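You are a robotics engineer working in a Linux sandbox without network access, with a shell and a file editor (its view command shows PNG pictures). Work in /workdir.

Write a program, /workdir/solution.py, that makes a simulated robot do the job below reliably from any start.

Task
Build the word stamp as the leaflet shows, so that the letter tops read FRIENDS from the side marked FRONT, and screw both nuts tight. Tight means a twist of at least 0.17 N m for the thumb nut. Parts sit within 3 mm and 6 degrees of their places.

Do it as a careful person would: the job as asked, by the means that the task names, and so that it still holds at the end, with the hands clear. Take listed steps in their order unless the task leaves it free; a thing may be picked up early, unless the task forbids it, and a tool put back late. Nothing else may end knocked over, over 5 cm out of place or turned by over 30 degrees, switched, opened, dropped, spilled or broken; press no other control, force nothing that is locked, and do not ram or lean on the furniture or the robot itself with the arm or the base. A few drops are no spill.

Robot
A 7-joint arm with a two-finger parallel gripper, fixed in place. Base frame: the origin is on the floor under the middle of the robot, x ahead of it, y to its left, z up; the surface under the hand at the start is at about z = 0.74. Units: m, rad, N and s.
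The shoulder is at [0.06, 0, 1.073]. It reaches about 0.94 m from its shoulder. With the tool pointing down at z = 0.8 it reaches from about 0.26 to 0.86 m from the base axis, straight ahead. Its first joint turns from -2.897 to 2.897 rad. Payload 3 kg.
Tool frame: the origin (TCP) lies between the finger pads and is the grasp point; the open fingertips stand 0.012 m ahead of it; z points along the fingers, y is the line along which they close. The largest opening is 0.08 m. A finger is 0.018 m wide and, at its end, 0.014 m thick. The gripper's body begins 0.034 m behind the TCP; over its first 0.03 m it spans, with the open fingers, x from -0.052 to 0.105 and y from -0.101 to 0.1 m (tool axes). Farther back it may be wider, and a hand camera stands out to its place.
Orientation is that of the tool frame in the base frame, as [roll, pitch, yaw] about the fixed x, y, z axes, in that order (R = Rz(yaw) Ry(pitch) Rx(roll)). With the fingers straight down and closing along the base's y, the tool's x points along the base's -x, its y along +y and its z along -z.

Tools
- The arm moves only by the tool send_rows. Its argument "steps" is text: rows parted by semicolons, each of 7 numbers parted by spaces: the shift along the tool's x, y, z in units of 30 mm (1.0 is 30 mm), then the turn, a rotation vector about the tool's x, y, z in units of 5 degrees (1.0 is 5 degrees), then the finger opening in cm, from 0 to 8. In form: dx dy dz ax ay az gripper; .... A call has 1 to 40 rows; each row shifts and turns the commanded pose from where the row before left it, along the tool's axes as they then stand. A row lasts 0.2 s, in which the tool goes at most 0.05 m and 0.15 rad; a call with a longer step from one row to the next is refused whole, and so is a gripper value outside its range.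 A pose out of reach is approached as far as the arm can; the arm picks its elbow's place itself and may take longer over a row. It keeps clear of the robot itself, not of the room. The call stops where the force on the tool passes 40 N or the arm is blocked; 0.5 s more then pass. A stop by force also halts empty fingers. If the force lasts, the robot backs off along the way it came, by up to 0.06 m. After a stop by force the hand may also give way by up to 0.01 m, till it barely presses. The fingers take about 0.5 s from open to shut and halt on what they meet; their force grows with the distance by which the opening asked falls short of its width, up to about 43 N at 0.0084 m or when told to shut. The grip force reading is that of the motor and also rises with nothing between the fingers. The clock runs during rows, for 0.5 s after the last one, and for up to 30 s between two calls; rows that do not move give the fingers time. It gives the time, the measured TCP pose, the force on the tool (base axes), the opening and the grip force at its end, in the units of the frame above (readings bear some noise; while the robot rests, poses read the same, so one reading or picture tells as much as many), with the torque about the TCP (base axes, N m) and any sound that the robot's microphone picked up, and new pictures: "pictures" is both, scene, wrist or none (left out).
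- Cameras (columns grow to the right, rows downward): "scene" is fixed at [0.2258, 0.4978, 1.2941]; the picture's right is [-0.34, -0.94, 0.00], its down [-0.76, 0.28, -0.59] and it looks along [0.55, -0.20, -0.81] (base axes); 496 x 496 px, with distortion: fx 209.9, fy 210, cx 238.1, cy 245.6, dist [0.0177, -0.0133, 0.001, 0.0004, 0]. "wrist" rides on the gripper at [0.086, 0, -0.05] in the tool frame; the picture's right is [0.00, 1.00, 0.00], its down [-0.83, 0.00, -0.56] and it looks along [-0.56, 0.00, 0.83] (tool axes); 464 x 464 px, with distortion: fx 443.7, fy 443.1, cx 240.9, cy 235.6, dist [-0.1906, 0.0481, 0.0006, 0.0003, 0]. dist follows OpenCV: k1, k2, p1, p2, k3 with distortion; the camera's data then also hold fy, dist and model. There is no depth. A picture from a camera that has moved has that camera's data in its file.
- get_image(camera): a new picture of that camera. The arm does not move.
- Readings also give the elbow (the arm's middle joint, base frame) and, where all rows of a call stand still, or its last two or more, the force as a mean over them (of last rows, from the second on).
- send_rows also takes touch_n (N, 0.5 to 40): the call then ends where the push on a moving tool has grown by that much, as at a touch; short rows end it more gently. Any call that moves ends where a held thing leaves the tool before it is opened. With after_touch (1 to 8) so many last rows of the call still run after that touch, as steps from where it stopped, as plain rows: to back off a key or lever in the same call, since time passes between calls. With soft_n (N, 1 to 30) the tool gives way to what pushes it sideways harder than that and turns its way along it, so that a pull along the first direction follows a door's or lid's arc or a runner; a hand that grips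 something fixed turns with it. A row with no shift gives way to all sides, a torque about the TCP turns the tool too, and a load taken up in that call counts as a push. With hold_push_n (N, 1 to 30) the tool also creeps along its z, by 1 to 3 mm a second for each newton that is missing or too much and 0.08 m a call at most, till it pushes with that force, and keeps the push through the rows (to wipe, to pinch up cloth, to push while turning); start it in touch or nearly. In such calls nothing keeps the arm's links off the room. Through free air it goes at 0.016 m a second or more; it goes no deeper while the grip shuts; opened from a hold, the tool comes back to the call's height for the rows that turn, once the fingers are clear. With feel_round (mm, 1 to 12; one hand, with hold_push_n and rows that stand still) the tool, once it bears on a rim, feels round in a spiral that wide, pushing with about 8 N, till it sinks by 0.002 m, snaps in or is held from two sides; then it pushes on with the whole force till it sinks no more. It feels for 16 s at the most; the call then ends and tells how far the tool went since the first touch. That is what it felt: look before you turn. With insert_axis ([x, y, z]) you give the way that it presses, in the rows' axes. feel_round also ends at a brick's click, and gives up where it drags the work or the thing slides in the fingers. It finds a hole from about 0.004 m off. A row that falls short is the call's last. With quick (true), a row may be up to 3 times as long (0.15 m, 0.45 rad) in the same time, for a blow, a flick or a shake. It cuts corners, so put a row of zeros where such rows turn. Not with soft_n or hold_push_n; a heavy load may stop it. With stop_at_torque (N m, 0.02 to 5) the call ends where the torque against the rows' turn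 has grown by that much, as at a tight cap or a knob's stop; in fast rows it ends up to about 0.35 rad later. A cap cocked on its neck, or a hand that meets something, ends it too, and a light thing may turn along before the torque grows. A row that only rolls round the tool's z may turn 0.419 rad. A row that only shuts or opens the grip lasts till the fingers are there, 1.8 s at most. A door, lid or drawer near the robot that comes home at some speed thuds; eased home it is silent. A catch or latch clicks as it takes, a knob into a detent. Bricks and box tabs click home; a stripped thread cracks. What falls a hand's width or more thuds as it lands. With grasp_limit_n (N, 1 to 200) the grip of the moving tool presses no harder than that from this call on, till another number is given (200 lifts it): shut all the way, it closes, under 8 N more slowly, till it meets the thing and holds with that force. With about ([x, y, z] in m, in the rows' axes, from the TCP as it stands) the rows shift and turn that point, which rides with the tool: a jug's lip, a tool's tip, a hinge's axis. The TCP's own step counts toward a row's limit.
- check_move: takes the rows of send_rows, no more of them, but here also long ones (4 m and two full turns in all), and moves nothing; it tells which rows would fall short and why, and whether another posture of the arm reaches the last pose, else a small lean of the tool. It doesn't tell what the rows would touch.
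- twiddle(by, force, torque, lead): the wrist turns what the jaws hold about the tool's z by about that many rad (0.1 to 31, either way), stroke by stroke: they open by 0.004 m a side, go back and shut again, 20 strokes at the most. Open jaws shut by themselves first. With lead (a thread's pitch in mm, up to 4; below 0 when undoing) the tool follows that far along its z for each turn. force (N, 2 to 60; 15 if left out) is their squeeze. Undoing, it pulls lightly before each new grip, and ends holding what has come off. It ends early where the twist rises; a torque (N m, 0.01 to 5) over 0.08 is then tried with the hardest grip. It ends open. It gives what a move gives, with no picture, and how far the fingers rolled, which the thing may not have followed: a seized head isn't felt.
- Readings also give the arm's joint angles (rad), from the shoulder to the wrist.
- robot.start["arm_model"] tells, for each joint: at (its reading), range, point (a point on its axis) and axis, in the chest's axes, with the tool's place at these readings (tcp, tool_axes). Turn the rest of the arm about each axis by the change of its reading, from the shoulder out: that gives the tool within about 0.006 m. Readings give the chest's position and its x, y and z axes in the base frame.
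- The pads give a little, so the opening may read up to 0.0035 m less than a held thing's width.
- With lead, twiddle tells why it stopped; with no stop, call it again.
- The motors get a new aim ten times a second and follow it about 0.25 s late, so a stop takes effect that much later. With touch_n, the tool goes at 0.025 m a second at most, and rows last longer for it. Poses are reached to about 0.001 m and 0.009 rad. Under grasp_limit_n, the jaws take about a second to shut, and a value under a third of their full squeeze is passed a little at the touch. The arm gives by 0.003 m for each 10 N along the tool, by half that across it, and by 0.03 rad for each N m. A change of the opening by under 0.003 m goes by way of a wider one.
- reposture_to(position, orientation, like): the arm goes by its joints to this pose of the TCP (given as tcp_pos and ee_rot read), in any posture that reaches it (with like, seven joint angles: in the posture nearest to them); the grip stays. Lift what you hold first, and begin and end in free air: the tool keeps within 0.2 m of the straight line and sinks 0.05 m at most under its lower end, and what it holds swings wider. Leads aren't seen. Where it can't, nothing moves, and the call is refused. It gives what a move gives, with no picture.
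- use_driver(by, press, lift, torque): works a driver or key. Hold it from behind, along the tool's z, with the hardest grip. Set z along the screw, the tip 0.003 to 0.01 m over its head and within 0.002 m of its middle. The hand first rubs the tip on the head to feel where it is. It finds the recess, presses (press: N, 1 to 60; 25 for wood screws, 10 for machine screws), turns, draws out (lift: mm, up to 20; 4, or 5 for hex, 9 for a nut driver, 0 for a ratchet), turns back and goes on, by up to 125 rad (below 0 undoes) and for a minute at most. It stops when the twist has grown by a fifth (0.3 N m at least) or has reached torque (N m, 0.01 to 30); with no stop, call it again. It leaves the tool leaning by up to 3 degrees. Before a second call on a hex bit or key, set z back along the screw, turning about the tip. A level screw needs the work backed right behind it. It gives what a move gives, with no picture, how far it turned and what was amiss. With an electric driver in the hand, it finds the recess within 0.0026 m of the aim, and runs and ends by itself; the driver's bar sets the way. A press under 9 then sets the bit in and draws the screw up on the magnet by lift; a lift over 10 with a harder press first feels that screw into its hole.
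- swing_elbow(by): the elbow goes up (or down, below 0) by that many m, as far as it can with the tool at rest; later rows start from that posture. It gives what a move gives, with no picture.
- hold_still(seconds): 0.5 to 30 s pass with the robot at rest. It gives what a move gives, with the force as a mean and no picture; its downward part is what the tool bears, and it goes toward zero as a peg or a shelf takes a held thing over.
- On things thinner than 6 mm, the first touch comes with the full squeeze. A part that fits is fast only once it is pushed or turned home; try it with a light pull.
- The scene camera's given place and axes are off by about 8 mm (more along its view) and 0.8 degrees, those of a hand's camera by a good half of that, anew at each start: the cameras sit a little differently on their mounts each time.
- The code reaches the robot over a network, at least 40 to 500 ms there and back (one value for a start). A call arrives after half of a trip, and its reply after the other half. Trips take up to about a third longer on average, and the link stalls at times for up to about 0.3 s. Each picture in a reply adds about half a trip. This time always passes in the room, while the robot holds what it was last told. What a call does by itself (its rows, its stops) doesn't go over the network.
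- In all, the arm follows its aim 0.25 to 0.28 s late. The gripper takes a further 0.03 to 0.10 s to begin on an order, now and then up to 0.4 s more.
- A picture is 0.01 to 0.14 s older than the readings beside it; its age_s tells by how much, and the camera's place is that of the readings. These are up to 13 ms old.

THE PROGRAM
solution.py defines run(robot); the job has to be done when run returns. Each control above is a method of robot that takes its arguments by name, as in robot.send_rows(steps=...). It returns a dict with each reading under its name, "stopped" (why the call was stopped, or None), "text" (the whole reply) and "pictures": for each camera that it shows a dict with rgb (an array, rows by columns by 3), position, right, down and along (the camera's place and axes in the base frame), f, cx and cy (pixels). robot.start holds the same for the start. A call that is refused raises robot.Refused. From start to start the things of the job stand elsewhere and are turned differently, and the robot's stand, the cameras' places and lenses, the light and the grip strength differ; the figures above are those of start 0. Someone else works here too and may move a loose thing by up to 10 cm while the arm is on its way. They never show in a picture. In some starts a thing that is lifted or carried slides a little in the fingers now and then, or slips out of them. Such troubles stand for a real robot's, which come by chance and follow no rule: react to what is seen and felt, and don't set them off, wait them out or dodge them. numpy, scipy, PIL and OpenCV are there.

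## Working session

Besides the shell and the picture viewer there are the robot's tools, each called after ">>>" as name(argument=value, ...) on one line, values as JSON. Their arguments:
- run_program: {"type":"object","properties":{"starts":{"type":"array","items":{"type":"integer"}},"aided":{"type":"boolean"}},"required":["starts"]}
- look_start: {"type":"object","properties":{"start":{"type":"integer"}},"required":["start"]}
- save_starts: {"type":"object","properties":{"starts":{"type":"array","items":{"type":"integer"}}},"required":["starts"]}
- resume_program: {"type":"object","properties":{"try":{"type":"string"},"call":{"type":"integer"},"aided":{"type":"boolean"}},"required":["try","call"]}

Start 0 reads:
time_s: 0.0
tcp_pos: [0.5388, 0.0711, 1.0722]
ee_rot: [-3.141, 0.0, 3.141]
wrist_force: [0.5, -0.7, 0.1]
moment: [-0.05, -0.01, 0.01]
finger_gap: 0.08
finger_force: 0.1
joint angles: [0.14, -0.188, 0.009, 2.279, 0.002, 1.051, 0.147]
elbow: [0.0819, 0.0041, 1.401]
chest position: [-0.0001, -0.0, 1.0729]
chest axes: [[1.0, 0.0, 0.0], [0.0, 1.0, 0.0], [0.0, 0.0, 1.0]]
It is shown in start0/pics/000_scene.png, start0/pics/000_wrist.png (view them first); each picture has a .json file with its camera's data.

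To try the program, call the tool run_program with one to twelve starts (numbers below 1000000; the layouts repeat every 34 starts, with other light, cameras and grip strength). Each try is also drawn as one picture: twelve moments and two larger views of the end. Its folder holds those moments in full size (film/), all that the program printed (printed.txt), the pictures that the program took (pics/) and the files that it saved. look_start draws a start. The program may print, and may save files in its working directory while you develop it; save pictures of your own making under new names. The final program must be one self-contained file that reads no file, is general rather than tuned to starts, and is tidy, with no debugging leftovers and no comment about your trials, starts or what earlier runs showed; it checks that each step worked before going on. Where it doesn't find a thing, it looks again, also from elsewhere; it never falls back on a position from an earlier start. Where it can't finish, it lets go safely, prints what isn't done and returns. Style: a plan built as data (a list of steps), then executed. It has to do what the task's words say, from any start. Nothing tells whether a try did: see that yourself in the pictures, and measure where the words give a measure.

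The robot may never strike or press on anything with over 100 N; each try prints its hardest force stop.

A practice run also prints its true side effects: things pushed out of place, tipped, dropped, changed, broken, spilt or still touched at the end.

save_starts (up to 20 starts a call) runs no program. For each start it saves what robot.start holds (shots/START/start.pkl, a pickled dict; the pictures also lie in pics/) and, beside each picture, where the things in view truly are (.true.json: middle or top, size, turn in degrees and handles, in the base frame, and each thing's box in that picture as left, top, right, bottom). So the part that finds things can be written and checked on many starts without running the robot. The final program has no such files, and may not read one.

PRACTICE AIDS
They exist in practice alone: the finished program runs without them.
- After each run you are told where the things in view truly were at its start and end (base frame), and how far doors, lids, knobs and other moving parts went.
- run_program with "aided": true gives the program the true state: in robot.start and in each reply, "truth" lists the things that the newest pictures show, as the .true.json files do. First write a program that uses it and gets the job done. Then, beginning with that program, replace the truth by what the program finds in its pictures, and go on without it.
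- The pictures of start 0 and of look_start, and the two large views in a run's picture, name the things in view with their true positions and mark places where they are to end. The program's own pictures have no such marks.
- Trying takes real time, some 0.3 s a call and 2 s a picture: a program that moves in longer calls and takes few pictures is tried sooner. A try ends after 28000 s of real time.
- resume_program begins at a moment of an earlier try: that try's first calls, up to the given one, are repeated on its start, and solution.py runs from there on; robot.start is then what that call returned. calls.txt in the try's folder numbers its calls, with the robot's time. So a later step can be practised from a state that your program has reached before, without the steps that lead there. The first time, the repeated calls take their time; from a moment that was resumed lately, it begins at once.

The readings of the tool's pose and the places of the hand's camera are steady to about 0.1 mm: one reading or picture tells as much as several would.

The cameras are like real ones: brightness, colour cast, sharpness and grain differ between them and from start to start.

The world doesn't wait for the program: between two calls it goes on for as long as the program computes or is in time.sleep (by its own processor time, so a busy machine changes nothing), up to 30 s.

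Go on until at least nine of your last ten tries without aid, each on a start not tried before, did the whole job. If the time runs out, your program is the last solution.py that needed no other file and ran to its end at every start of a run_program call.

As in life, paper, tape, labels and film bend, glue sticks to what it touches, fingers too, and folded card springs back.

```bash
cd /workdir; ls -laR . | head -50; cat start0/pics/*.json; nproc; free -g; python3 -c "import numpy, scipy, cv2, PIL; print(numpy.__version__, scipy.__version__, cv2.__version__, PIL.__version__)"; python3 --version
```

```text
.:
total 16
drwxr-xr-x  4 agent agent 4096 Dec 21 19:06 .
drwxr-xr-x 22 root  root  4096 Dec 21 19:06 ..
drwxr-xr-x  2 agent agent 4096 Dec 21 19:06 pics
drwxr-xr-x  3 agent agent 4096 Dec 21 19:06 start0

./pics:
total 8
drwxr-xr-x 2 agent agent 4096 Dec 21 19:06 .
drwxr-xr-x 4 agent agent 4096 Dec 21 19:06 ..

./start0:
total 12
drwxr-xr-x 3 agent agent 4096 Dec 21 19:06 .
drwxr-xr-x 4 agent agent 4096 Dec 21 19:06 ..
drwxr-xr-x 2 agent agent 4096 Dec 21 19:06 pics

./start0/pics:
total 580
drwxr-xr-x 2 agent agent   4096 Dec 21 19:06 .
drwxr-xr-x 3 agent agent   4096 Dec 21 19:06 ..
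-rw-r--r-- 1 agent agent    273 Jan  1  1970 000_scene.json
-rw-r--r-- 1 agent agent 329159 Jan  1  1970 000_scene.png
-rw-r--r-- 1 agent agent    275 Jan  1  1970 000_wrist.json
-rw-r--r-- 1 agent agent 244992 Jan  1  1970 000_wrist.png
{"position": [0.2258, 0.4978, 1.2941], "right": [-0.3438, -0.939, 0.0], "down": [-0.7589, 0.2778, -0.589], "along": [0.5531, -0.2025, -0.8082], "f": 209.9, "cx": 238.1, "cy": 245.6, "fy": 210.0, "dist": [0.0177, -0.0133, 0.001, 0.0004, 0], "model": "radial", "age_s": 0.12}{"position": [0.4515, 0.0709, 1.1223], "right": [0.0014, 1.0, -0.0005], "down": [0.8273, -0.0009, 0.5619], "along": [0.5619, -0.0012, -0.8273], "f": 443.7, "cx": 240.9, "cy": 235.6, "fy": 443.1, "dist": [-0.1906, 0.0481, 0.0006, 0.0003, 0], "model": "radial", "age_s": 0.028}2
               total        used        free      shared  buff/cache   available
Mem:               3           0           3           0           0           3
Swap:              0           0           0
2.3.5 1.16.1 4.12.0 12.3.0
Python 3.13.15
```

View /workdir/start0/pics/000_scene.png

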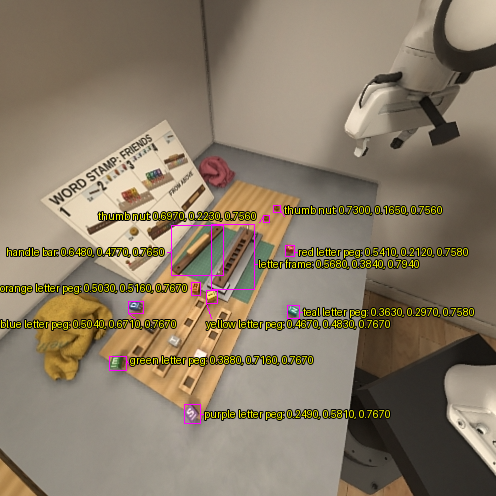

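View /workdir/start0/pics/000_wrist.png

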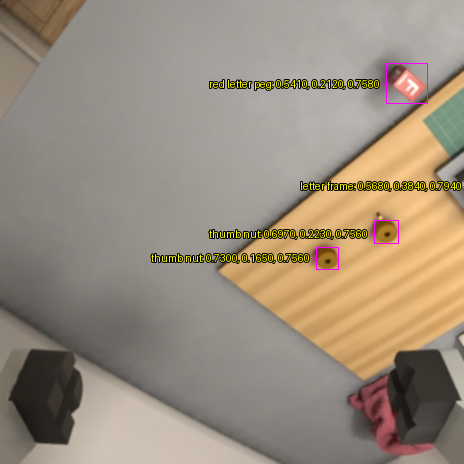

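>>> save_starts(starts=[0,1,2,3,4,5,6,7,8,9,10,11,12,13,14,15,16,17,18,19])

```text
shots/0: start.pkl, pics/000_scene.true.json, pics/000_wrist.true.json
shots/1: start.pkl, pics/000_scene.true.json, pics/000_wrist.true.json
shots/2: start.pkl, pics/000_scene.true.json, pics/000_wrist.true.json
shots/3: start.pkl, pics/000_scene.true.json, pics/000_wrist.true.json
shots/4: start.pkl, pics/000_scene.true.json, pics/000_wrist.true.json
shots/5: start.pkl, pics/000_scene.true.json, pics/000_wrist.true.json
shots/6: start.pkl, pics/000_scene.true.json, pics/000_wrist.true.json
shots/7: start.pkl, pics/000_scene.true.json, pics/000_wrist.true.json
shots/8: start.pkl, pics/000_scene.true.json, pics/000_wrist.true.json
shots/9: start.pkl, pics/000_scene.true.json, pics/000_wrist.true.json
shots/10: start.pkl, pics/000_scene.true.json, pics/000_wrist.true.json
shots/11: start.pkl, pics/000_scene.true.json, pics/000_wrist.true.json
shots/12: start.pkl, pics/000_scene.true.json, pics/000_wrist.true.json
shots/13: start.pkl, pics/000_scene.true.json, pics/000_wrist.true.json
shots/14: start.pkl, pics/000_scene.true.json, pics/000_wrist.true.json
shots/15: start.pkl, pics/000_scene.true.json, pics/000_wrist.true.json
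shots/16: start.pkl, pics/000_scene.true.json, pics/000_wrist.true.json
shots/17: start.pkl, pics/000_scene.true.json, pics/000_wrist.true.json
shots/18: start.pkl, pics/000_scene.true.json, pics/000_wrist.true.json
shots/19: start.pkl, pics/000_scene.true.json, pics/000_wrist.true.json
```

>>> look_start(start=1)

```text
time_s: 0.0
tcp_pos: [0.2099, 0.4088, 1.0707]
ee_rot: [3.141, 0.0, -3.141]
wrist_force: [-0.4, -0.1, 0.1]
moment: [0.0, 0.01, 0.02]
finger_gap: 0.08
finger_force: 0.1
joint angles: [1.201, -0.335, 0.017, 2.431, 0.007, 1.047, 1.215]
elbow: [0.0484, -0.0224, 1.3984]
chest position: [-0.0, 0.0, 1.073]
chest axes: [[1.0, 0.0, 0.0], [0.0, 1.0, 0.0], [0.0, 0.0, 1.0]]
pictures: runs/002_start1/pics/000_scene.png, runs/002_start1/pics/000_wrist.png
```

>>> save_starts(starts=[20,21,22,23,24,25,26,27,28,29,30,31,32,33])

```text
shots/20: start.pkl, pics/000_scene.true.json, pics/000_wrist.true.json
shots/21: start.pkl, pics/000_scene.true.json, pics/000_wrist.true.json
shots/22: start.pkl, pics/000_scene.true.json, pics/000_wrist.true.json
shots/23: start.pkl, pics/000_scene.true.json, pics/000_wrist.true.json
shots/24: start.pkl, pics/000_scene.true.json, pics/000_wrist.true.json
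shots/25: start.pkl, pics/000_scene.true.json, pics/000_wrist.true.json
shots/26: start.pkl, pics/000_scene.true.json, pics/000_wrist.true.json
shots/27: start.pkl, pics/000_scene.true.json, pics/000_wrist.true.json
shots/28: start.pkl, pics/000_scene.true.json, pics/000_wrist.true.json
shots/29: start.pkl, pics/000_scene.true.json, pics/000_wrist.true.json
shots/30: start.pkl, pics/000_scene.true.json, pics/000_wrist.true.json
shots/31: start.pkl, pics/000_scene.true.json, pics/000_wrist.true.json
shots/32: start.pkl, pics/000_scene.true.json, pics/000_wrist.true.json
shots/33: start.pkl, pics/000_scene.true.json, pics/000_wrist.true.json
```

```bash
cd /workdir; ls -R shots/0 runs; cat shots/0/pics/000_scene.true.json; echo; cat shots/0/pics/000_wrist.true.json; python3 -c "
import pickle
d=pickle.load(open('shots/0/start.pkl','rb'))
for k,v in d.items():
    if k=='pictures':
        for c,p in v.items(): print(c,{a:(b.shape if hasattr(b,'shape') else b) for a,b in p.items()})
    else: print(k,repr(v))
"
```

```text
runs:
002_start1

runs/002_start1:
pics

runs/002_start1/pics:
000_scene.json
000_scene.png
000_wrist.json
000_wrist.png

shots/0:
pics
start.pkl

shots/0/pics:
000_scene.json
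000_scene.png
000_scene.true.json
000_wrist.json
000_wrist.png
000_wrist.true.json
{"time_s": 0.0, "things": [{"name": "red letter peg", "centre": [0.541, 0.212, 0.758], "size": [0.018, 0.024, 0.037], "yaw": -36.0, "tilt": 0, "foot_top_z": [0.74, 0.777], "box": [285, 245, 294, 256]}, {"name": "orange letter peg", "centre": [0.503, 0.516, 0.767], "size": [0.018, 0.024, 0.037], "yaw": -114.0, "tilt": 0, "foot_top_z": [0.749, 0.786], "box": [191, 282, 200, 295]}, {"name": "yellow letter peg", "centre": [0.467, 0.483, 0.767], "size": [0.018, 0.024, 0.037], "yaw": 7.0, "tilt": 0, "foot_top_z": [0.749, 0.786], "box": [206, 290, 217, 303]}, {"name": "green letter peg", "centre": [0.388, 0.716, 0.767], "size": [0.018, 0.024, 0.037], "yaw": -106.0, "tilt": 0, "foot_top_z": [0.749, 0.786], "box": [109, 356, 126, 370]}, {"name": "teal letter peg", "centre": [0.363, 0.297, 0.758], "size": [0.018, 0.024, 0.037], "yaw": 132.0, "tilt": 0, "foot_top_z": [0.74, 0.777], "box": [287, 305, 299, 318]}, {"name": "blue letter peg", "centre": [0.504, 0.671, 0.767], "size": [0.018, 0.024, 0.037], "yaw": -28.0, "tilt": 0, "foot_top_z": [0.749, 0.786], "box": [128, 301, 143, 313]}, {"name": "purple letter peg", "centre": [0.249, 0.581, 0.767], "size": [0.018, 0.024, 0.037], "yaw": -62.0, "tilt": 0, "foot_top_z": [0.749, 0.786], "box": [184, 404, 200, 423]}, {"name": "handle bar", "centre": [0.648, 0.477, 0.765], "size": [0.216, 0.028, 0.032], "yaw": 126.0, "tilt": 0, "foot_top_z": [0.749, 0.781], "box": [171, 225, 223, 275]}, {"name": "thumb nut", "centre": [0.697, 0.223, 0.756], "size": [0.022, 0.022, 0.015], "yaw": -4.0, "tilt": 0, "foot_top_z": [0.749, 0.764], "box": [263, 215, 269, 222]}, {"name": "thumb nut", "centre": [0.73, 0.165, 0.756], "size": [0.022, 0.022, 0.015], "yaw": 135.0, "tilt":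 0, "foot_top_z": [0.749, 0.764], "box": [273, 205, 280, 212]}, {"name": "letter frame", "centre": [0.568, 0.384, 0.794], "size": [0.216, 0.036, 0.059], "yaw": -45.0, "tilt": 0, "foot_top_z": [0.765, 0.824], "box": [211, 224, 254, 289]}]}
{"time_s": 0.0, "things": [{"name": "red letter peg", "centre": [0.541, 0.212, 0.758], "size": [0.018, 0.024, 0.037], "yaw": -36.0, "tilt": 0, "foot_top_z": [0.74, 0.777], "box": [386, 63, 427, 103]}, {"name": "orange letter peg", "centre": [0.503, 0.516, 0.767], "size": [0.018, 0.024, 0.037], "yaw": -114.0, "tilt": 0, "foot_top_z": [0.749, 0.786]}, {"name": "yellow letter peg", "centre": [0.467, 0.483, 0.767], "size": [0.018, 0.024, 0.037], "yaw": 7.0, "tilt": 0, "foot_top_z": [0.749, 0.786]}, {"name": "green letter peg", "centre": [0.388, 0.716, 0.767], "size": [0.018, 0.024, 0.037], "yaw": -106.0, "tilt": 0, "foot_top_z": [0.749, 0.786]}, {"name": "teal letter peg", "centre": [0.363, 0.297, 0.758], "size": [0.018, 0.024, 0.037], "yaw": 132.0, "tilt": 0, "foot_top_z": [0.74, 0.777]}, {"name": "blue letter peg", "centre": [0.504, 0.671, 0.767], "size": [0.018, 0.024, 0.037], "yaw": -28.0, "tilt": 0, "foot_top_z": [0.749, 0.786]}, {"name": "purple letter peg", "centre": [0.249, 0.581, 0.767], "size": [0.018, 0.024, 0.037], "yaw": -62.0, "tilt": 0, "foot_top_z": [0.749, 0.786]}, {"name": "handle bar", "centre": [0.648, 0.477, 0.765], "size": [0.216, 0.028, 0.032], "yaw": 126.0, "tilt": 0, "foot_top_z": [0.749, 0.781]}, {"name": "thumb nut", "centre": [0.697, 0.223, 0.756], "size": [0.022, 0.022, 0.015], "yaw": -4.0, "tilt": 0, "foot_top_z": [0.749, 0.764], "box": [374, 220, 398, 243]}, {"name": "thumb nut", "centre": [0.73, 0.165, 0.756], "size": [0.022, 0.022, 0.015], "yaw": 135.0, "tilt": 0, "foot_top_z": [0.749, 0.764], "box": [316, 247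, 338, 269]}, {"name": "letter frame", "centre": [0.568, 0.384, 0.794], "size": [0.216, 0.036, 0.059], "yaw": -45.0, "tilt": 0, "foot_top_z": [0.765, 0.824], "box": [472, 160, 496, 209]}]}stopped None
text 'time_s: 0.0\ntcp_pos: [0.5388, 0.0711, 1.0722]\nee_rot: [-3.141, 0.0, 3.141]\nwrist_force: [0.5, -0.7, 0.1]\nmoment: [-0.05, -0.01, 0.01]\nfinger_gap: 0.08\nfinger_force: 0.1\njoint angles: [0.14, -0.188, 0.009, 2.279, 0.002, 1.051, 0.147]\nelbow: [0.0819, 0.0041, 1.401]\nchest position: [-0.0001, -0.0, 1.0729]\nchest axes: [[1.0, 0.0, 0.0], [0.0, 1.0, 0.0], [0.0, 0.0, 1.0]]'
time_s 0.0
tcp_pos [0.5388, 0.0711, 1.0722]
ee_rot [-3.141, 0.0, 3.141]
wrist_force [0.5, -0.7, 0.1]
moment [-0.05, -0.01, 0.01]
finger_gap 0.08
finger_force 0.1
joint angles [0.14, -0.188, 0.009, 2.279, 0.002, 1.051, 0.147]
elbow [0.0819, 0.0041, 1.401]
chest position [-0.0001, -0.0, 1.0729]
chest axes [[1.0, 0.0, 0.0], [0.0, 1.0, 0.0], [0.0, 0.0, 1.0]]
scene {'position': (3,), 'right': (3,), 'down': (3,), 'along': (3,), 'f': 209.9, 'cx': 238.1, 'cy': 245.6, 'fy': 210.0, 'dist': (5,), 'model': 'radial', 'age_s': 0.12, 'rgb': (496, 496, 3)}
wrist {'position': (3,), 'right': (3,), 'down': (3,), 'along': (3,), 'f': 443.7, 'cx': 240.9, 'cy': 235.6, 'fy': 443.1, 'dist': (5,), 'model': 'radial', 'age_s': 0.028, 'rgb': (464, 464, 3)}
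arm_model {'at': [0.13893, -0.18797, 0.0082, 2.27992, 0.00175, 1.04999, 0.14608], 'range': [[-2.86234, 2.86234], [-1.72788, 1.72788], [-2.86234, 2.86234], [0.10472, 3.03687], [-2.86234, 2.86234], [-0.57596, 3.12414], [-3.64774, 2.07694]], 'point': [[0.06, 0.0, 0.0], [0.06, 0.0, 0.0], [0.0015, -0.0082, 0.3104], [0.0817, 0.0037, 0.3259], [0.4518, 0.0584, 0.2062], [0.4518, 0.0584, 0.2062], [0.5388, 0.0712, 0.0992]], 'axis': [[0.0, 0.0, 1.0], [-0.1385, 0.9904, 0.0], [-0.1851, -0.0259, 0.9824], [-0.1465, 0.9892, -0.0015], [0.858, 0.1263, -0.4979], [-0.1457, 0.9893, 0.0], [-0.0003, -0.0001, -1.0]], 'slides': [False, False, False, False, False, False, False], 'tcp': [0.5388, 0.0712, -0.0008], 'tool_axes': [[-1.0, -0.0001, 0.0003], [-0.0001, 1.0, -0.0001], [-0.0003, -0.0001, -1.0]]}
```

View /workdir/runs/002_start1/pics/000_scene.png

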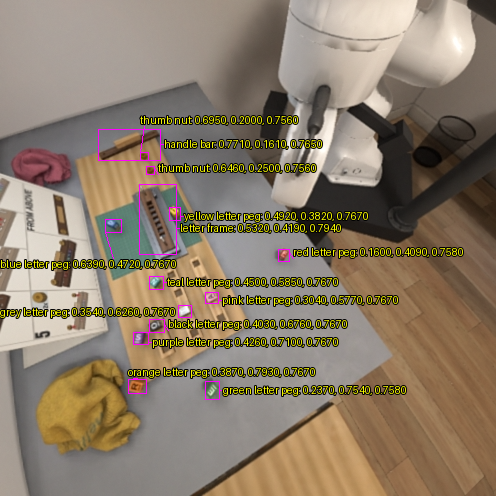

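```bash
cd /workdir; mkdir -p dev; cat > dev/lay.py <<'E'
import json,pickle,numpy as np
for s in range(34):
    t=json.load(open(f'shots/{s}/pics/000_scene.true.json'))['things']
    d=pickle.load(open(f'shots/{s}/start.pkl','rb'))
    sc=d['scene'];w=d['wrist']
    print(s,'tcp',d['tcp_pos'],'chest',d['chest position'],'scene',np.round(sc['position'],2),sc['f'],sc['rgb'].shape,'wr',w['f'],w['rgb'].shape, np.round(w['position']-np.array(d['tcp_pos']),3))
    print('   ',' | '.join(f"{x['name'].split()[0]} {x['centre'][0]:.2f},{x['centre'][1]:.2f},{x['centre'][2]:.3f} y{x['yaw']:.0f}"+(f" T{x['tilt']}" if x['tilt'] else '') for x in t))
E
python3 dev/lay.py
python3 -c "
import pickle,cv2
d=pickle.load(open('shots/0/start.pkl','rb'))
im=d['scene']['rgb'][100:440,20:360,::-1]
cv2.imwrite('dev/a.png',cv2.resize(im,None,fx=4,fy=4,interpolation=cv2.INTER_CUBIC))"
```

```text
Traceback (most recent call last):
  File "/workdir/dev/lay.py", line 5, in <module>
    sc=d['scene'];w=d['wrist']
       ~^^^^^^^^^
KeyError: 'scene'
Traceback (most recent call last):
  File "<string>", line 4, in <module>
    im=d['scene']['rgb'][100:440,20:360,::-1]
       ~^^^^^^^^^
KeyError: 'scene'
```

View /workdir/dev/a.png

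```text
The path /workdir/dev/a.png does not exist. Please provide a valid path.
```

```bash
cd /workdir; sed -i "s/sc=d\['scene'\];w=d\['wrist'\]/sc=d['pictures']['scene'];w=d['pictures']['wrist']/" dev/lay.py
python3 dev/lay.py
python3 -c "
import pickle,cv2
d=pickle.load(open('shots/0/start.pkl','rb'))
im=d['pictures']['scene']['rgb'][100:440,20:360,::-1]
cv2.imwrite('dev/a.png',cv2.resize(im,None,fx=4,fy=4,interpolation=cv2.INTER_CUBIC))"
```

```text
0 tcp [0.5388, 0.0711, 1.0722] chest [-0.0001, -0.0, 1.0729] scene [0.23 0.5  1.29] 209.9 (496, 496, 3) wr 443.7 (464, 464, 3) [-0.087 -0.     0.05 ]
    red 0.54,0.21,0.758 y-36 | orange 0.50,0.52,0.767 y-114 | yellow 0.47,0.48,0.767 y7 | green 0.39,0.72,0.767 y-106 | teal 0.36,0.30,0.758 y132 | blue 0.50,0.67,0.767 y-28 | purple 0.25,0.58,0.767 y-62 | handle 0.65,0.48,0.765 y126 | thumb 0.70,0.22,0.756 y-4 | thumb 0.73,0.17,0.756 y135 | letter 0.57,0.38,0.794 y-45
1 tcp [0.2099, 0.4088, 1.0707] chest [-0.0, 0.0, 1.073] scene [0.22 0.65 1.29] 209.3 (496, 496, 3) wr 443.7 (464, 464, 3) [-0.087 -0.001  0.05 ]
    red 0.16,0.41,0.758 y165 | orange 0.39,0.79,0.767 y-83 | yellow 0.49,0.38,0.767 y67 | green 0.24,0.75,0.758 y-23 | teal 0.45,0.58,0.767 y-17 | blue 0.64,0.47,0.767 y-97 | purple 0.43,0.71,0.767 y-166 | handle 0.77,0.16,0.765 y53 | thumb 0.65,0.25,0.756 y135 | thumb 0.69,0.20,0.756 y135 | pink 0.30,0.58,0.767 y-45 | grey 0.35,0.63,0.767 y-45 | letter 0.53,0.42,0.794 y-45 | black 0.40,0.68,0.767 y-45
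2 tcp [0.3, -0.2514, 1.0196] chest [-0.0002, -0.0001, 1.0729] scene [0.05 0.64 1.46] 273.3 (496, 496, 3) wr 443.7 (464, 464, 3) [-0.086  0.001  0.05 ]
    red 0.74,0.03,0.767 y-10 | orange 0.70,0.13,0.767 y77 | yellow 0.77,0.09,0.767 y38 | green 0.43,0.15,0.758 y140 | teal 0.69,0.09,0.767 y161 | blue 0.46,-0.18,0.749 y22 T90 | purple 0.79,0.16,0.767 y-102 | handle 0.67,-0.43,0.765 y66 | thumb 0.58,-0.28,0.756 y90 | thumb 0.58,-0.35,0.756 y90 | letter 0.62,-0.08,0.794 y-90
3 tcp [0.1711, 0.4026, 1.0697] chest [-0.0002, -0.0001, 1.0732] scene [ 0.4  -0.49  1.46] 266.5 (496, 496, 3) wr 443.7 (464, 464, 3) [-0.086 -0.001  0.05 ]
    red 0.27,0.42,0.758 y-75 | orange 0.59,0.22,0.758 y92 | yellow 0.64,0.29,0.767 y-68 | green 0.43,0.77,0.758 y159 | teal 0.52,0.39,0.767 y104 | blue 0.39,0.61,0.767 y-150 | purple 0.47,0.34,0.758 y-50 | handle 0.85,0.13,0.765 y39 | thumb 0.75,0.24,0.756 y11 | thumb 0.83,0.18,0.756 y-95 | pink 0.41,0.54,0.767 y-45
4 tcp [0.4795, 0.0392, 1.0145] chest [0.0001, -0.0001, 1.0731] scene [0.06 0.64 1.3 ] 222.8 (496, 496, 3) wr 443.7 (464, 464, 3) [-0.086 -0.001  0.05 ]
    red 0.44,-0.29,0.758 y26 T180 | orange 0.53,-0.23,0.767 y-176 | yellow 0.63,0.21,0.758 y-6 | green 0.43,0.00,0.758 y170 | teal 0.76,-0.13,0.767 y4 | blue 0.48,-0.12,0.758 y39 | purple 0.68,-0.05,0.767 y-32 | handle 0.73,-0.41,0.765 y-86 | pink 0.57,0.04,0.767 y-90 | grey 0.64,0.04,0.767 y-90 | black 0.71,0.04,0.767 y-90 | letter 0.62,-0.23,0.794 y-90 | word 0.66,-0.23,0.757 y-90
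5 tcp [0.4341, -0.0097, 1.102] chest [0.0001, -0.0, 1.0729] scene [0.23 0.65 1.45] 273.7 (496, 496, 3) wr 443.7 (464, 464, 3) [-0.085 -0.001  0.05 ]
    red 0.59,0.27,0.767 y133 | orange 0.36,0.46,0.767 y52 | yellow 0.57,0.50,0.767 y-180 | green 0.63,0.50,0.767 y-167 | teal 0.37,0.39,0.749 y-142 T90 | blue 0.81,0.29,0.767 y-122 | purple 0.36,0.54,0.758 y-174 | handle 0.91,0.19,0.765 y145 | thumb 0.79,0.11,0.756 y135 | thumb 0.84,0.06,0.756 y135
6 tcp [0.4163, 0.0379, 1.0183] chest [0.0, -0.0001, 1.0731] scene [0.22 0.64 1.29] 208.7 (496, 496, 3) wr 443.7 (464, 464, 3) [-0.086  0.001  0.05 ]
    red 0.65,0.48,0.767 y-165 | orange 0.31,0.51,0.767 y125 | yellow 0.46,0.42,0.767 y-102 | green 0.57,0.46,0.767 y56 | teal 0.57,0.55,0.767 y-90 | blue 0.55,0.60,0.767 y-94 | purple 0.34,0.75,0.758 y134 | handle 0.84,0.25,0.765 y166 | thumb 0.69,0.23,0.756 y131 | thumb 0.74,0.20,0.756 y-123
7 tcp [0.376, 0.1795, 1.105] chest [0.0002, -0.0001, 1.073] scene [ 0.05 -0.64  1.46] 211.8 (496, 496, 3) wr 443.7 (464, 464, 3) [-0.087  0.     0.05 ]
    red 0.69,-0.02,0.767 y107 | orange 0.70,-0.20,0.767 y175 | yellow 0.37,0.07,0.758 y99 | green 0.76,0.17,0.767 y-58 | teal 0.46,-0.02,0.758 y-131 | blue 0.46,-0.08,0.758 y117 | purple 0.76,0.23,0.758 y27 | handle 0.74,-0.39,0.765 y81 | thumb 0.58,-0.38,0.756 y90 | thumb 0.57,-0.43,0.756 y56 | pink 0.57,0.09,0.767 y-90 | grey 0.64,0.09,0.767 y-90
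8 tcp [0.3244, -0.3608, 1.0692] chest [-0.0001, -0.0002, 1.073] scene [0.05 0.49 1.3 ] 227.3 (496, 496, 3) wr 443.7 (464, 464, 3) [-0.086 -0.001  0.05 ]
    red 0.72,-0.10,0.767 y82 | orange 0.68,-0.02,0.767 y178 | yellow 0.67,0.20,0.758 y-31 T180 | green 0.65,0.23,0.758 y6 | teal 0.74,-0.15,0.767 y15 | blue 0.63,0.13,0.767 y93 | purple 0.56,0.21,0.749 y111 T90 | handle 0.74,-0.35,0.765 y-107 | thumb 0.58,-0.43,0.756 y90 | thumb 0.58,-0.50,0.756 y90 | letter 0.62,-0.23,0.794 y-90
9 tcp [0.4734, 0.1058, 1.0453] chest [-0.0001, -0.0001, 1.0728] scene [0.06 0.65 1.29] 224.1 (496, 496, 3) wr 443.7 (464, 464, 3) [-0.085 -0.001  0.05 ]
    red 0.47,0.26,0.758 y124 | orange 0.50,0.53,0.767 y13 | yellow 0.54,0.51,0.767 y-20 | green 0.44,0.74,0.767 y-119 | teal 0.29,0.71,0.758 y109 | blue 0.69,0.44,0.767 y-73 | purple 0.21,0.69,0.758 y-101 | handle 0.74,0.07,0.765 y138 | thumb 0.69,0.19,0.756 y49 | thumb 0.73,0.17,0.756 y135 | letter 0.57,0.38,0.794 y-45 | word 0.59,0.41,0.757 y-45
10 tcp [0.4217, 0.2395, 1.0277] chest [0.0002, -0.0001, 1.0731] scene [ 0.22 -0.49  1.3 ] 231.9 (496, 496, 3) wr 443.7 (464, 464, 3) [-0.087  0.001  0.05 ]
    red 0.47,0.20,0.758 y50 | orange 0.65,0.53,0.767 y-109 | yellow 0.50,0.32,0.749 y-19 T90 | green 0.40,0.65,0.758 y-47 | teal 0.72,0.46,0.767 y-138 | blue 0.68,0.56,0.767 y-64 | purple 0.57,0.26,0.758 y31 | handle 0.83,0.30,0.765 y129 | thumb 0.80,0.15,0.756 y-50 | thumb 0.87,0.09,0.756 y135 | pink 0.48,0.47,0.767 y-45 | letter 0.71,0.31,0.794 y-45 | grey 0.53,0.52,0.767 y-45 | word 0.73,0.34,0.757 y-45 | black 0.58,0.57,0.767 y-45
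11 tcp [0.4859, -0.0106, 1.0154] chest [-0.0, 0.0, 1.0728] scene [0.23 0.65 1.46] 226.2 (496, 496, 3) wr 443.7 (464, 464, 3) [-0.087 -0.     0.05 ]
    red 0.69,0.38,0.767 y82 | orange 0.68,0.17,0.767 y-176 | yellow 0.53,0.23,0.758 y-118 | green 0.39,0.34,0.751 y117 T73 | teal 0.72,0.42,0.767 y-76 | blue 0.76,0.36,0.767 y-21 | purple 0.60,0.26,0.767 y21 | handle 0.88,0.02,0.765 y55 | thumb 0.79,0.11,0.756 y135 | thumb 0.83,0.08,0.756 y-154 | letter 0.67,0.28,0.794 y-45
12 tcp [0.422, -0.2395, 1.0288] chest [0.0001, 0.0, 1.0728] scene [0.06 0.5  1.46] 260.3 (496, 496, 3) wr 443.7 (464, 464, 3) [-0.086 -0.001  0.05 ]
    red 0.73,0.08,0.767 y173 | orange 0.45,-0.10,0.749 y174 T90 | yellow 0.56,0.29,0.767 y49 | green 0.52,0.08,0.767 y-147 | teal 0.64,0.36,0.758 y-132 | blue 0.57,-0.12,0.767 y-89 | purple 0.77,0.21,0.767 y-16 | handle 0.74,-0.29,0.765 y82 | thumb 0.58,-0.28,0.756 y90 | thumb 0.57,-0.34,0.756 y165 | letter 0.62,-0.08,0.794 y-90 | word 0.66,-0.08,0.757 y-90
13 tcp [0.3952, 0.2669, 1.0072] chest [0.0001, 0.0002, 1.0729] scene [ 0.22 -0.64  1.3 ] 242.8 (496, 496, 3) wr 443.7 (464, 464, 3) [-0.085  0.     0.05 ]
    red 0.64,0.20,0.767 y-148 | orange 0.21,0.38,0.758 y106 | yellow 0.56,0.19,0.758 y167 | green 0.39,0.42,0.767 y-85 | teal 0.39,0.58,0.767 y28 | blue 0.36,0.56,0.767 y29 | purple 0.61,0.51,0.767 y-134 | handle 0.83,0.27,0.765 y138 | thumb 0.75,0.13,0.756 y-167 | thumb 0.80,0.09,0.756 y135 | pink 0.41,0.47,0.767 y-45 | letter 0.64,0.31,0.794 y-45 | grey 0.46,0.52,0.767 y-45 | word 0.66,0.34,0.757 y-45 | black 0.51,0.57,0.767 y-45
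14 tcp [0.3454, 0.1808, 1.1078] chest [-0.0001, -0.0, 1.0732] scene [ 0.06 -0.49  1.3 ] 220.9 (496, 496, 3) wr 443.7 (464, 464, 3) [-0.087 -0.001  0.05 ]
    red 0.71,-0.03,0.767 y28 | orange 0.60,-0.08,0.767 y-128 | yellow 0.73,0.13,0.767 y-7 | green 0.71,-0.20,0.767 y71 | teal 0.74,-0.11,0.767 y-14 | blue 0.76,-0.07,0.767 y-91 | purple 0.69,-0.11,0.767 y113 | handle 0.50,-0.43,0.763 y-69 T8 | thumb 0.58,-0.43,0.756 y90 | thumb 0.58,-0.50,0.756 y90 | pink 0.57,0.04,0.767 y-90
15 tcp [0.2327, -0.4389, 1.0136] chest [-0.0001, 0.0, 1.073] scene [ 0.4  -0.64  1.29] 217.0 (496, 496, 3) wr 443.7 (464, 464, 3) [-0.087  0.001  0.05 ]
    red 0.72,-0.16,0.767 y-65 | orange 0.41,-0.04,0.758 y169 | yellow 0.77,-0.28,0.767 y-109 | green 0.71,-0.05,0.767 y-99 | teal 0.47,-0.02,0.752 y70 T90 | blue 0.78,0.01,0.767 y13 | purple 0.55,-0.17,0.767 y97 | handle 0.49,-0.42,0.762 y-63 T6 | thumb 0.58,-0.43,0.756 y90 | thumb 0.58,-0.50,0.756 y90
16 tcp [0.4502, 0.0184, 1.0226] chest [-0.0001, 0.0001, 1.073] scene [0.05 0.5  1.45] 218.4 (496, 496, 3) wr 443.7 (464, 464, 3) [-0.087 -0.001  0.05 ]
    red 0.61,0.50,0.767 y164 | orange 0.50,0.54,0.767 y-166 | yellow 0.46,0.36,0.767 y161 | green 0.34,0.68,0.758 y-135 | teal 0.53,0.63,0.767 y-131 | blue 0.54,0.30,0.767 y-43 | purple 0.24,0.58,0.758 y-37 | handle 0.83,0.25,0.765 y-18 | thumb 0.72,0.18,0.756 y135 | thumb 0.77,0.14,0.756 y125 | letter 0.60,0.35,0.794 y-45
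17 tcp [0.4133, -0.0057, 1.0866] chest [0.0002, 0.0001, 1.0729] scene [0.06 0.64 1.46] 257.3 (496, 496, 3) wr 443.7 (464, 464, 3) [-0.085  0.002  0.049]
    red 0.53,-0.14,0.767 y-6 | orange 0.76,-0.01,0.767 y-58 | yellow 0.50,0.27,0.752 y-63 T90 | green 0.71,0.24,0.752 y15 T90 | teal 0.43,-0.03,0.758 y168 | blue 0.46,-0.16,0.758 y-9 | purple 0.54,-0.09,0.767 y130 | handle 0.71,-0.45,0.765 y79 | pink 0.57,0.09,0.767 y-90 | grey 0.64,0.09,0.767 y-90 | letter 0.62,-0.18,0.794 y-90 | word 0.66,-0.18,0.757 y-90 | black 0.71,0.09,0.767 y-90
18 tcp [0.454, 0.2881, 1.1063] chest [-0.0, 0.0001, 1.073] scene [0.22 0.64 1.3 ] 224.4 (496, 496, 3) wr 443.7 (464, 464, 3) [-0.086  0.001  0.05 ]
    red 0.51,-0.25,0.758 y-124 | orange 0.55,-0.16,0.767 y1 | yellow 0.47,-0.10,0.758 y139 | green 0.69,-0.17,0.767 y115 | teal 0.55,0.18,0.758 y-153 | blue 0.78,0.01,0.767 y108 | purple 0.81,0.19,0.750 y42 T83 | handle 0.67,-0.55,0.765 y97 | pink 0.57,0.04,0.767 y-90
19 tcp [0.3571, 0.128, 1.0832] chest [-0.0, 0.0001, 1.073] scene [0.22 0.64 1.29] 209.3 (496, 496, 3) wr 443.7 (464, 464, 3) [-0.086  0.001  0.05 ]
    red 0.45,0.36,0.767 y-126 | orange 0.67,0.49,0.767 y-72 | yellow 0.43,0.69,0.767 y101 | green 0.27,0.47,0.758 y-147 | teal 0.60,0.54,0.767 y-22 | blue 0.69,0.39,0.767 y172 | purple 0.40,0.72,0.758 y144 | handle 0.55,0.22,0.761 y121 T8 | thumb 0.72,0.18,0.756 y135 | thumb 0.77,0.11,0.756 y102
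20 tcp [0.3704, -0.0757, 1.1098] chest [-0.0002, -0.0001, 1.073] scene [0.06 0.5  1.3 ] 229.3 (496, 496, 3) wr 443.7 (464, 464, 3) [-0.087  0.001  0.05 ]
    red 0.70,0.34,0.767 y87 | orange 0.55,0.29,0.767 y151 | yellow 0.34,0.56,0.758 y109 | green 0.57,0.50,0.767 y87 | teal 0.64,0.49,0.767 y85 | blue 0.62,0.08,0.758 y-61 | purple 0.58,0.58,0.767 y77 | handle 0.76,0.02,0.762 y-29 T9 | thumb 0.79,0.11,0.756 y135 | thumb 0.82,0.06,0.756 y10
21 tcp [0.0681, 0.4554, 1.0181] chest [0.0001, -0.0, 1.0731] scene [0.22 0.64 1.29] 215.6 (496, 496, 3) wr 443.7 (464, 464, 3) [-0.086 -0.001  0.05 ]
    red 0.28,0.46,0.758 y149 | orange 0.54,0.59,0.767 y148 | yellow 0.49,0.55,0.767 y38 | green 0.23,0.41,0.758 y-26 | teal 0.44,0.42,0.767 y-11 | blue 0.63,0.53,0.767 y3 | purple 0.40,0.31,0.758 y2 | handle 0.61,0.47,0.765 y135 | thumb 0.68,0.21,0.756 y135 | thumb 0.74,0.16,0.756 y130 | pink 0.34,0.54,0.767 y-45 | grey 0.39,0.59,0.767 y-45
22 tcp [0.3325, 0.3531, 1.0775] chest [0.0, -0.0, 1.0729] scene [0.22 0.65 1.45] 252.0 (496, 496, 3) wr 443.7 (464, 464, 3) [-0.085  0.     0.05 ]
    red 0.46,0.42,0.767 y138 | orange 0.30,0.39,0.758 y-160 T180 | yellow 0.58,0.46,0.767 y-6 | green 0.18,0.59,0.758 y-21 | teal 0.48,0.39,0.767 y158 | blue 0.47,0.72,0.767 y-128 | purple 0.27,0.69,0.758 y34 | handle 0.64,0.13,0.762 y122 T9 | thumb 0.68,0.21,0.756 y135 | thumb 0.73,0.17,0.756 y135 | pink 0.34,0.54,0.767 y-45 | letter 0.57,0.38,0.794 y-45 | grey 0.39,0.59,0.767 y-45 | word 0.59,0.41,0.757 y-45 | black 0.44,0.64,0.767 y-45
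23 tcp [0.2626, -0.3633, 1.0896] chest [0.0001, 0.0001, 1.0728] scene [ 0.4  -0.64  1.3 ] 256.1 (496, 496, 3) wr 443.7 (464, 464, 3) [-0.087 -0.     0.05 ]
    red 0.56,-0.28,0.767 y148 | orange 0.68,-0.20,0.767 y-141 | yellow 0.71,-0.36,0.767 y103 | green 0.49,0.15,0.758 y109 | teal 0.77,-0.14,0.767 y-45 | blue 0.50,-0.21,0.758 y107 | purple 0.69,0.10,0.767 y150 | handle 0.65,-0.53,0.765 y95 | thumb 0.60,-0.41,0.756 y2 | thumb 0.59,-0.48,0.756 y46
24 tcp [0.3185, -0.2967, 1.1111] chest [0.0001, -0.0, 1.0732] scene [0.06 0.64 1.46] 233.0 (496, 496, 3) wr 443.7 (464, 464, 3) [-0.088  0.     0.05 ]
    red 0.57,-0.18,0.767 y32 | orange 0.74,0.06,0.767 y-71 | yellow 0.75,0.26,0.767 y34 | green 0.73,0.14,0.767 y131 | teal 0.39,0.01,0.758 y21 | blue 0.53,0.04,0.767 y140 | purple 0.48,0.21,0.758 y-174 | handle 0.64,-0.43,0.765 y-18 | thumb 0.61,-0.28,0.756 y56 | thumb 0.60,-0.35,0.756 y-11
25 tcp [0.5261, -0.0031, 1.0239] chest [0.0001, -0.0, 1.073] scene [ 0.23 -0.5   1.3 ] 224.9 (496, 496, 3) wr 443.7 (464, 464, 3) [-0.088 -0.     0.05 ]
    red 0.73,0.23,0.767 y-167 | orange 0.69,-0.11,0.767 y-54 | yellow 0.46,-0.10,0.758 y97 | green 0.66,0.26,0.758 y-2 | teal 0.77,0.21,0.767 y-101 | blue 0.44,-0.21,0.758 y-171 | purple 0.53,0.21,0.767 y-10 | handle 0.65,-0.46,0.765 y78 | thumb 0.58,-0.33,0.756 y90 | thumb 0.57,-0.42,0.756 y73 | pink 0.57,0.14,0.767 y-90 | letter 0.62,-0.13,0.794 y-90 | grey 0.64,0.14,0.767 y-90 | word 0.66,-0.13,0.757 y-90 | black 0.71,0.14,0.767 y-90 | word 0.92,-0.12,0.873 y-86
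26 tcp [0.406, 0.1187, 1.0332] chest [0.0002, 0.0001, 1.0729] scene [0.4  0.64 1.3 ] 257.1 (496, 496, 3) wr 443.7 (464, 464, 3) [-0.086  0.001  0.05 ]
    red 0.47,-0.27,0.758 y-1 | orange 0.53,-0.00,0.767 y-54 | yellow 0.68,0.02,0.767 y-114 | green 0.77,0.17,0.767 y156 | teal 0.60,0.23,0.758 y47 | blue 0.74,-0.17,0.767 y-118 | purple 0.75,0.12,0.767 y-17 | handle 0.70,-0.46,0.765 y52 | thumb 0.59,-0.39,0.756 y104 | thumb 0.58,-0.43,0.756 y69 | pink 0.57,0.09,0.767 y-90 | grey 0.64,0.09,0.767 y-90 | black 0.71,0.09,0.767 y-90
27 tcp [0.468, 0.0049, 1.0521] chest [-0.0001, -0.0, 1.0731] scene [0.22 0.65 1.29] 209.3 (496, 496, 3) wr 443.7 (464, 464, 3) [-0.086 -0.001  0.05 ]
    red 0.45,0.38,0.767 y147 | orange 0.28,0.62,0.749 y77 T90 | yellow 0.40,0.75,0.758 y-103 | green 0.67,0.45,0.767 y57 | teal 0.62,0.45,0.767 y-152 | blue 0.58,0.53,0.767 y50 | purple 0.25,0.36,0.758 y-1 | handle 0.82,0.06,0.765 y72 | thumb 0.72,0.18,0.756 y135 | thumb 0.77,0.13,0.756 y135
28 tcp [0.3764, 0.3062, 1.059] chest [0.0, 0.0, 1.073] scene [ 0.05 -0.49  1.46] 221.5 (496, 496, 3) wr 443.7 (464, 464, 3) [-0.086  0.001  0.05 ]
    red 0.73,0.17,0.767 y-106 | green 0.61,0.60,0.767 y81 | teal 0.55,0.27,0.758 y9 | blue 0.44,0.34,0.758 y-23 | purple 0.49,0.22,0.758 y-52 | handle 0.61,0.20,0.762 y25 T3 | thumb 0.82,0.14,0.756 y135 | thumb 0.90,0.10,0.756 y-133 | pink 0.48,0.47,0.767 y-45 | grey 0.53,0.52,0.767 y-45 | letter 0.71,0.31,0.794 y-45 | black 0.58,0.57,0.767 y-45
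29 tcp [0.0101, 0.5489, 1.0482] chest [-0.0002, 0.0, 1.073] scene [0.22 0.5  1.45] 217.2 (496, 496, 3) wr 443.7 (464, 464, 3) [-0.088  0.     0.05 ]
    red 0.38,0.36,0.758 y35 | orange 0.59,0.27,0.767 y178 | yellow 0.55,0.51,0.767 y-68 | green 0.44,0.50,0.767 y10 | teal 0.21,0.63,0.758 y35 | blue 0.57,0.18,0.758 y-12 | purple 0.25,0.58,0.767 y152 | handle 0.76,0.12,0.765 y-131 | thumb 0.69,0.23,0.756 y163 | thumb 0.73,0.18,0.756 y-141 | pink 0.34,0.54,0.767 y-45
30 tcp [0.0821, 0.4386, 1.0449] chest [-0.0001, 0.0001, 1.0731] scene [0.05 0.65 1.29] 226.0 (496, 496, 3) wr 443.7 (464, 464, 3) [-0.087 -0.     0.05 ]
    red 0.59,0.54,0.767 y81 | orange 0.28,0.63,0.758 y-179 | yellow 0.78,0.38,0.767 y73 | green 0.54,0.38,0.767 y36 | teal 0.38,0.70,0.758 y127 | blue 0.59,0.26,0.758 y162 | purple 0.36,0.55,0.767 y-164 | handle 0.86,0.27,0.765 y175 | thumb 0.75,0.21,0.756 y135 | thumb 0.78,0.17,0.756 y-131 | pink 0.41,0.54,0.767 y-45
31 tcp [0.3707, 0.1559, 1.0668] chest [0.0, 0.0001, 1.0731] scene [ 0.05 -0.64  1.46] 246.8 (496, 496, 3) wr 443.7 (464, 464, 3) [-0.087 -0.001  0.05 ]
    red 0.76,-0.03,0.767 y-5 | orange 0.49,-0.04,0.758 y-158 | yellow 0.56,-0.17,0.767 y-158 | green 0.70,0.13,0.767 y12 | teal 0.77,-0.08,0.767 y79 | blue 0.76,-0.30,0.767 y-95 | purple 0.73,-0.07,0.767 y96 | handle 0.72,-0.44,0.765 y-109 | thumb 0.58,-0.43,0.756 y90 | thumb 0.59,-0.52,0.756 y-59 | pink 0.57,0.04,0.767 y-90 | grey 0.64,0.04,0.767 y-90
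32 tcp [0.3665, 0.1414, 1.0514] chest [-0.0002, -0.0002, 1.0731] scene [0.06 0.65 1.3 ] 243.1 (496, 496, 3) wr 443.7 (464, 464, 3) [-0.087 -0.     0.05 ]
    red 0.23,0.70,0.758 y132 | orange 0.53,0.38,0.767 y-12 | yellow 0.50,0.75,0.767 y-52 | green 0.66,0.52,0.767 y-129 | teal 0.30,0.62,0.767 y-13 | blue 0.71,0.46,0.767 y-88 | purple 0.34,0.34,0.758 y-26 | handle 0.84,0.27,0.765 y-33 | thumb 0.72,0.25,0.756 y135 | thumb 0.76,0.22,0.756 y-43
33 tcp [0.2928, -0.3284, 1.0107] chest [0.0001, -0.0, 1.0731] scene [ 0.4  -0.5   1.29] 213.8 (496, 496, 3) wr 443.7 (464, 464, 3) [-0.087  0.001  0.05 ]
    red 0.72,-0.04,0.767 y-7 | orange 0.70,0.08,0.767 y-50 | yellow 0.61,0.02,0.767 y-25 | green 0.72,0.32,0.758 y29 | teal 0.68,-0.09,0.767 y42 | blue 0.52,0.21,0.767 y69 | purple 0.46,-0.00,0.758 y-121 | handle 0.75,-0.24,0.765 y-84 | thumb 0.57,-0.31,0.756 y-13 | thumb 0.58,-0.40,0.756 y90
```

View /workdir/dev/a.png

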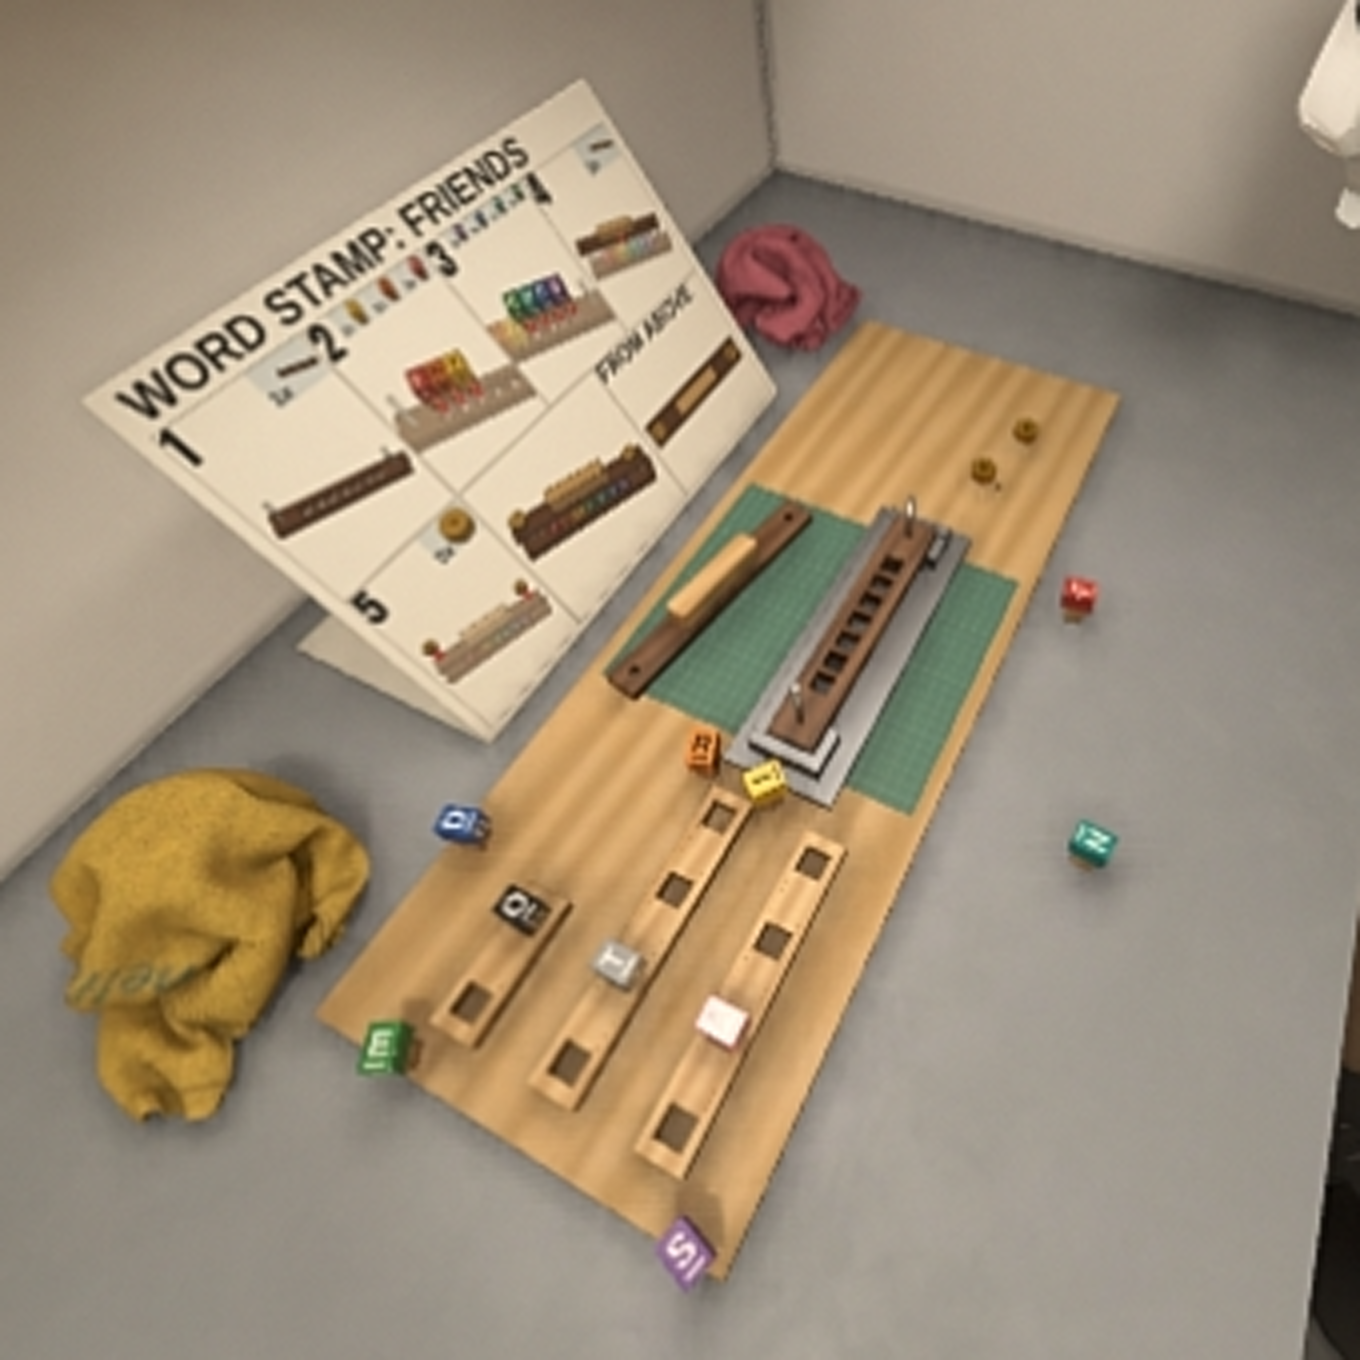

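```bash
cd /workdir; cat > dev/base.py <<'E'
import numpy as np, pickle, json
from scipy.spatial.transform import Rotation as Rot
def rot(e): return Rot.from_euler('xyz', e).as_matrix()
def Rz(a): return Rot.from_euler('z', a).as_matrix()
DOWN=np.diag([-1.,1,-1])
def down(yaw, lean=0.0):
    return Rz(yaw)@DOWN@Rot.from_euler('y',lean).as_matrix()
class Arm:
    def __init__(s, robot):
        s.r=robot; s.last=robot.start; s.grip=s.last['finger_gap']*100
        s.sync()
    def sync(s):
        s.p=np.array(s.last['tcp_pos']); s.R=rot(s.last['ee_rot'])
    def rows(s,p,R,grip,step=0.045,turn=0.14):
        p=np.array(p,float)
        rv=Rot.from_matrix(s.R.T@R).as_rotvec()
        n=max(1,int(np.ceil(max(np.linalg.norm(p-s.p)/step,np.linalg.norm(rv)/turn))))
        out=[];Rk=s.R.copy();d=(p-s.p)/n
        for k in range(n):
            out.append(' '.join('%.5f'%v for v in [*(Rk.T@d/0.03),*(np.degrees(rv/n)/5),grip]))
            Rk=Rk@Rot.from_rotvec(rv/n).as_matrix()
        return out
    def go(s,p,R=None,grip=None,step=0.045,turn=0.14,still=0,**kw):
        R=s.R if R is None else R
        if grip is not None: s.grip=grip
        rows=s.rows(p,R,s.grip,step,turn)+['0 0 0 0 0 0 %.3f'%s.grip]*still
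        while rows:
            k=dict(kw)
            if len(rows)>40: k.pop('pictures',None)
            s.last=s.r.send_rows(steps=';'.join(rows[:40]),**k); rows=rows[40:]
            if s.last['stopped']: break
        m=np.array(s.last['tcp_pos']);Rm=rot(s.last['ee_rot'])
        print('go',np.round(p,4),'err mm',np.round((m-p)*1e3,1),'deg',np.round(np.degrees(Rot.from_matrix(Rm@R.T).as_rotvec()),2),'F',s.last['wrist_force'],'gap',s.last['finger_gap'],'q',s.last['joint angles'],'t',s.last['time_s'],s.last['stopped'])
        if s.last['stopped']: s.sync()
        else: s.p=np.array(p,float); s.R=R
        return s.last
    def view(s,target,yaw,dist,lean=0.0,**kw):
        R=down(yaw,lean)
        cam=np.array(target)-dist*(R@np.array([-0.56,0,0.828]))
        return s.go(cam-R@np.array([0.086,0,-0.05]),R,pictures='wrist',still=2,**kw)
E
cat dev/base.py > solution.py; cat >> solution.py <<'E'
def run(robot):
    a=Arm(robot)
    print(robot.start['truth'])
    T={t['name']:t for t in robot.start['truth']} if isinstance(robot.start['truth'],list) else None
    y=np.radians(45)
    a.view([0.74,0.56,0.87],y,0.33,lean=np.radians(-10))
    print(a.last['text'])
    print(a.last['truth'])
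    a.view([0.74+0.07,0.56-0.07,0.87],y,0.24,lean=np.radians(-10))
    a.view([0.74-0.07,0.56+0.07,0.87],y,0.24,lean=np.radians(-10))
    a.view([0.568,0.384,0.79],y,0.28)
    a.view([0.568,0.384,0.79],y,0.28,lean=np.radians(34))
    a.view([0.568+.03,0.384-.03,0.79],y,0.17)
    a.view([0.568-.05,0.384+.05,0.79],y,0.17)
    a.view([0.648,0.477,0.765],y,0.28)
    a.view([0.71,0.2,0.756],y,0.15)
    a.view([0.541, 0.212, 0.758],y,0.14)
    a.view([0.541, 0.212, 0.758],y,0.16,lean=np.radians(-20))
    a.view([0.363, 0.297, 0.758],y,0.14)
E
```

```text
(no output)
```

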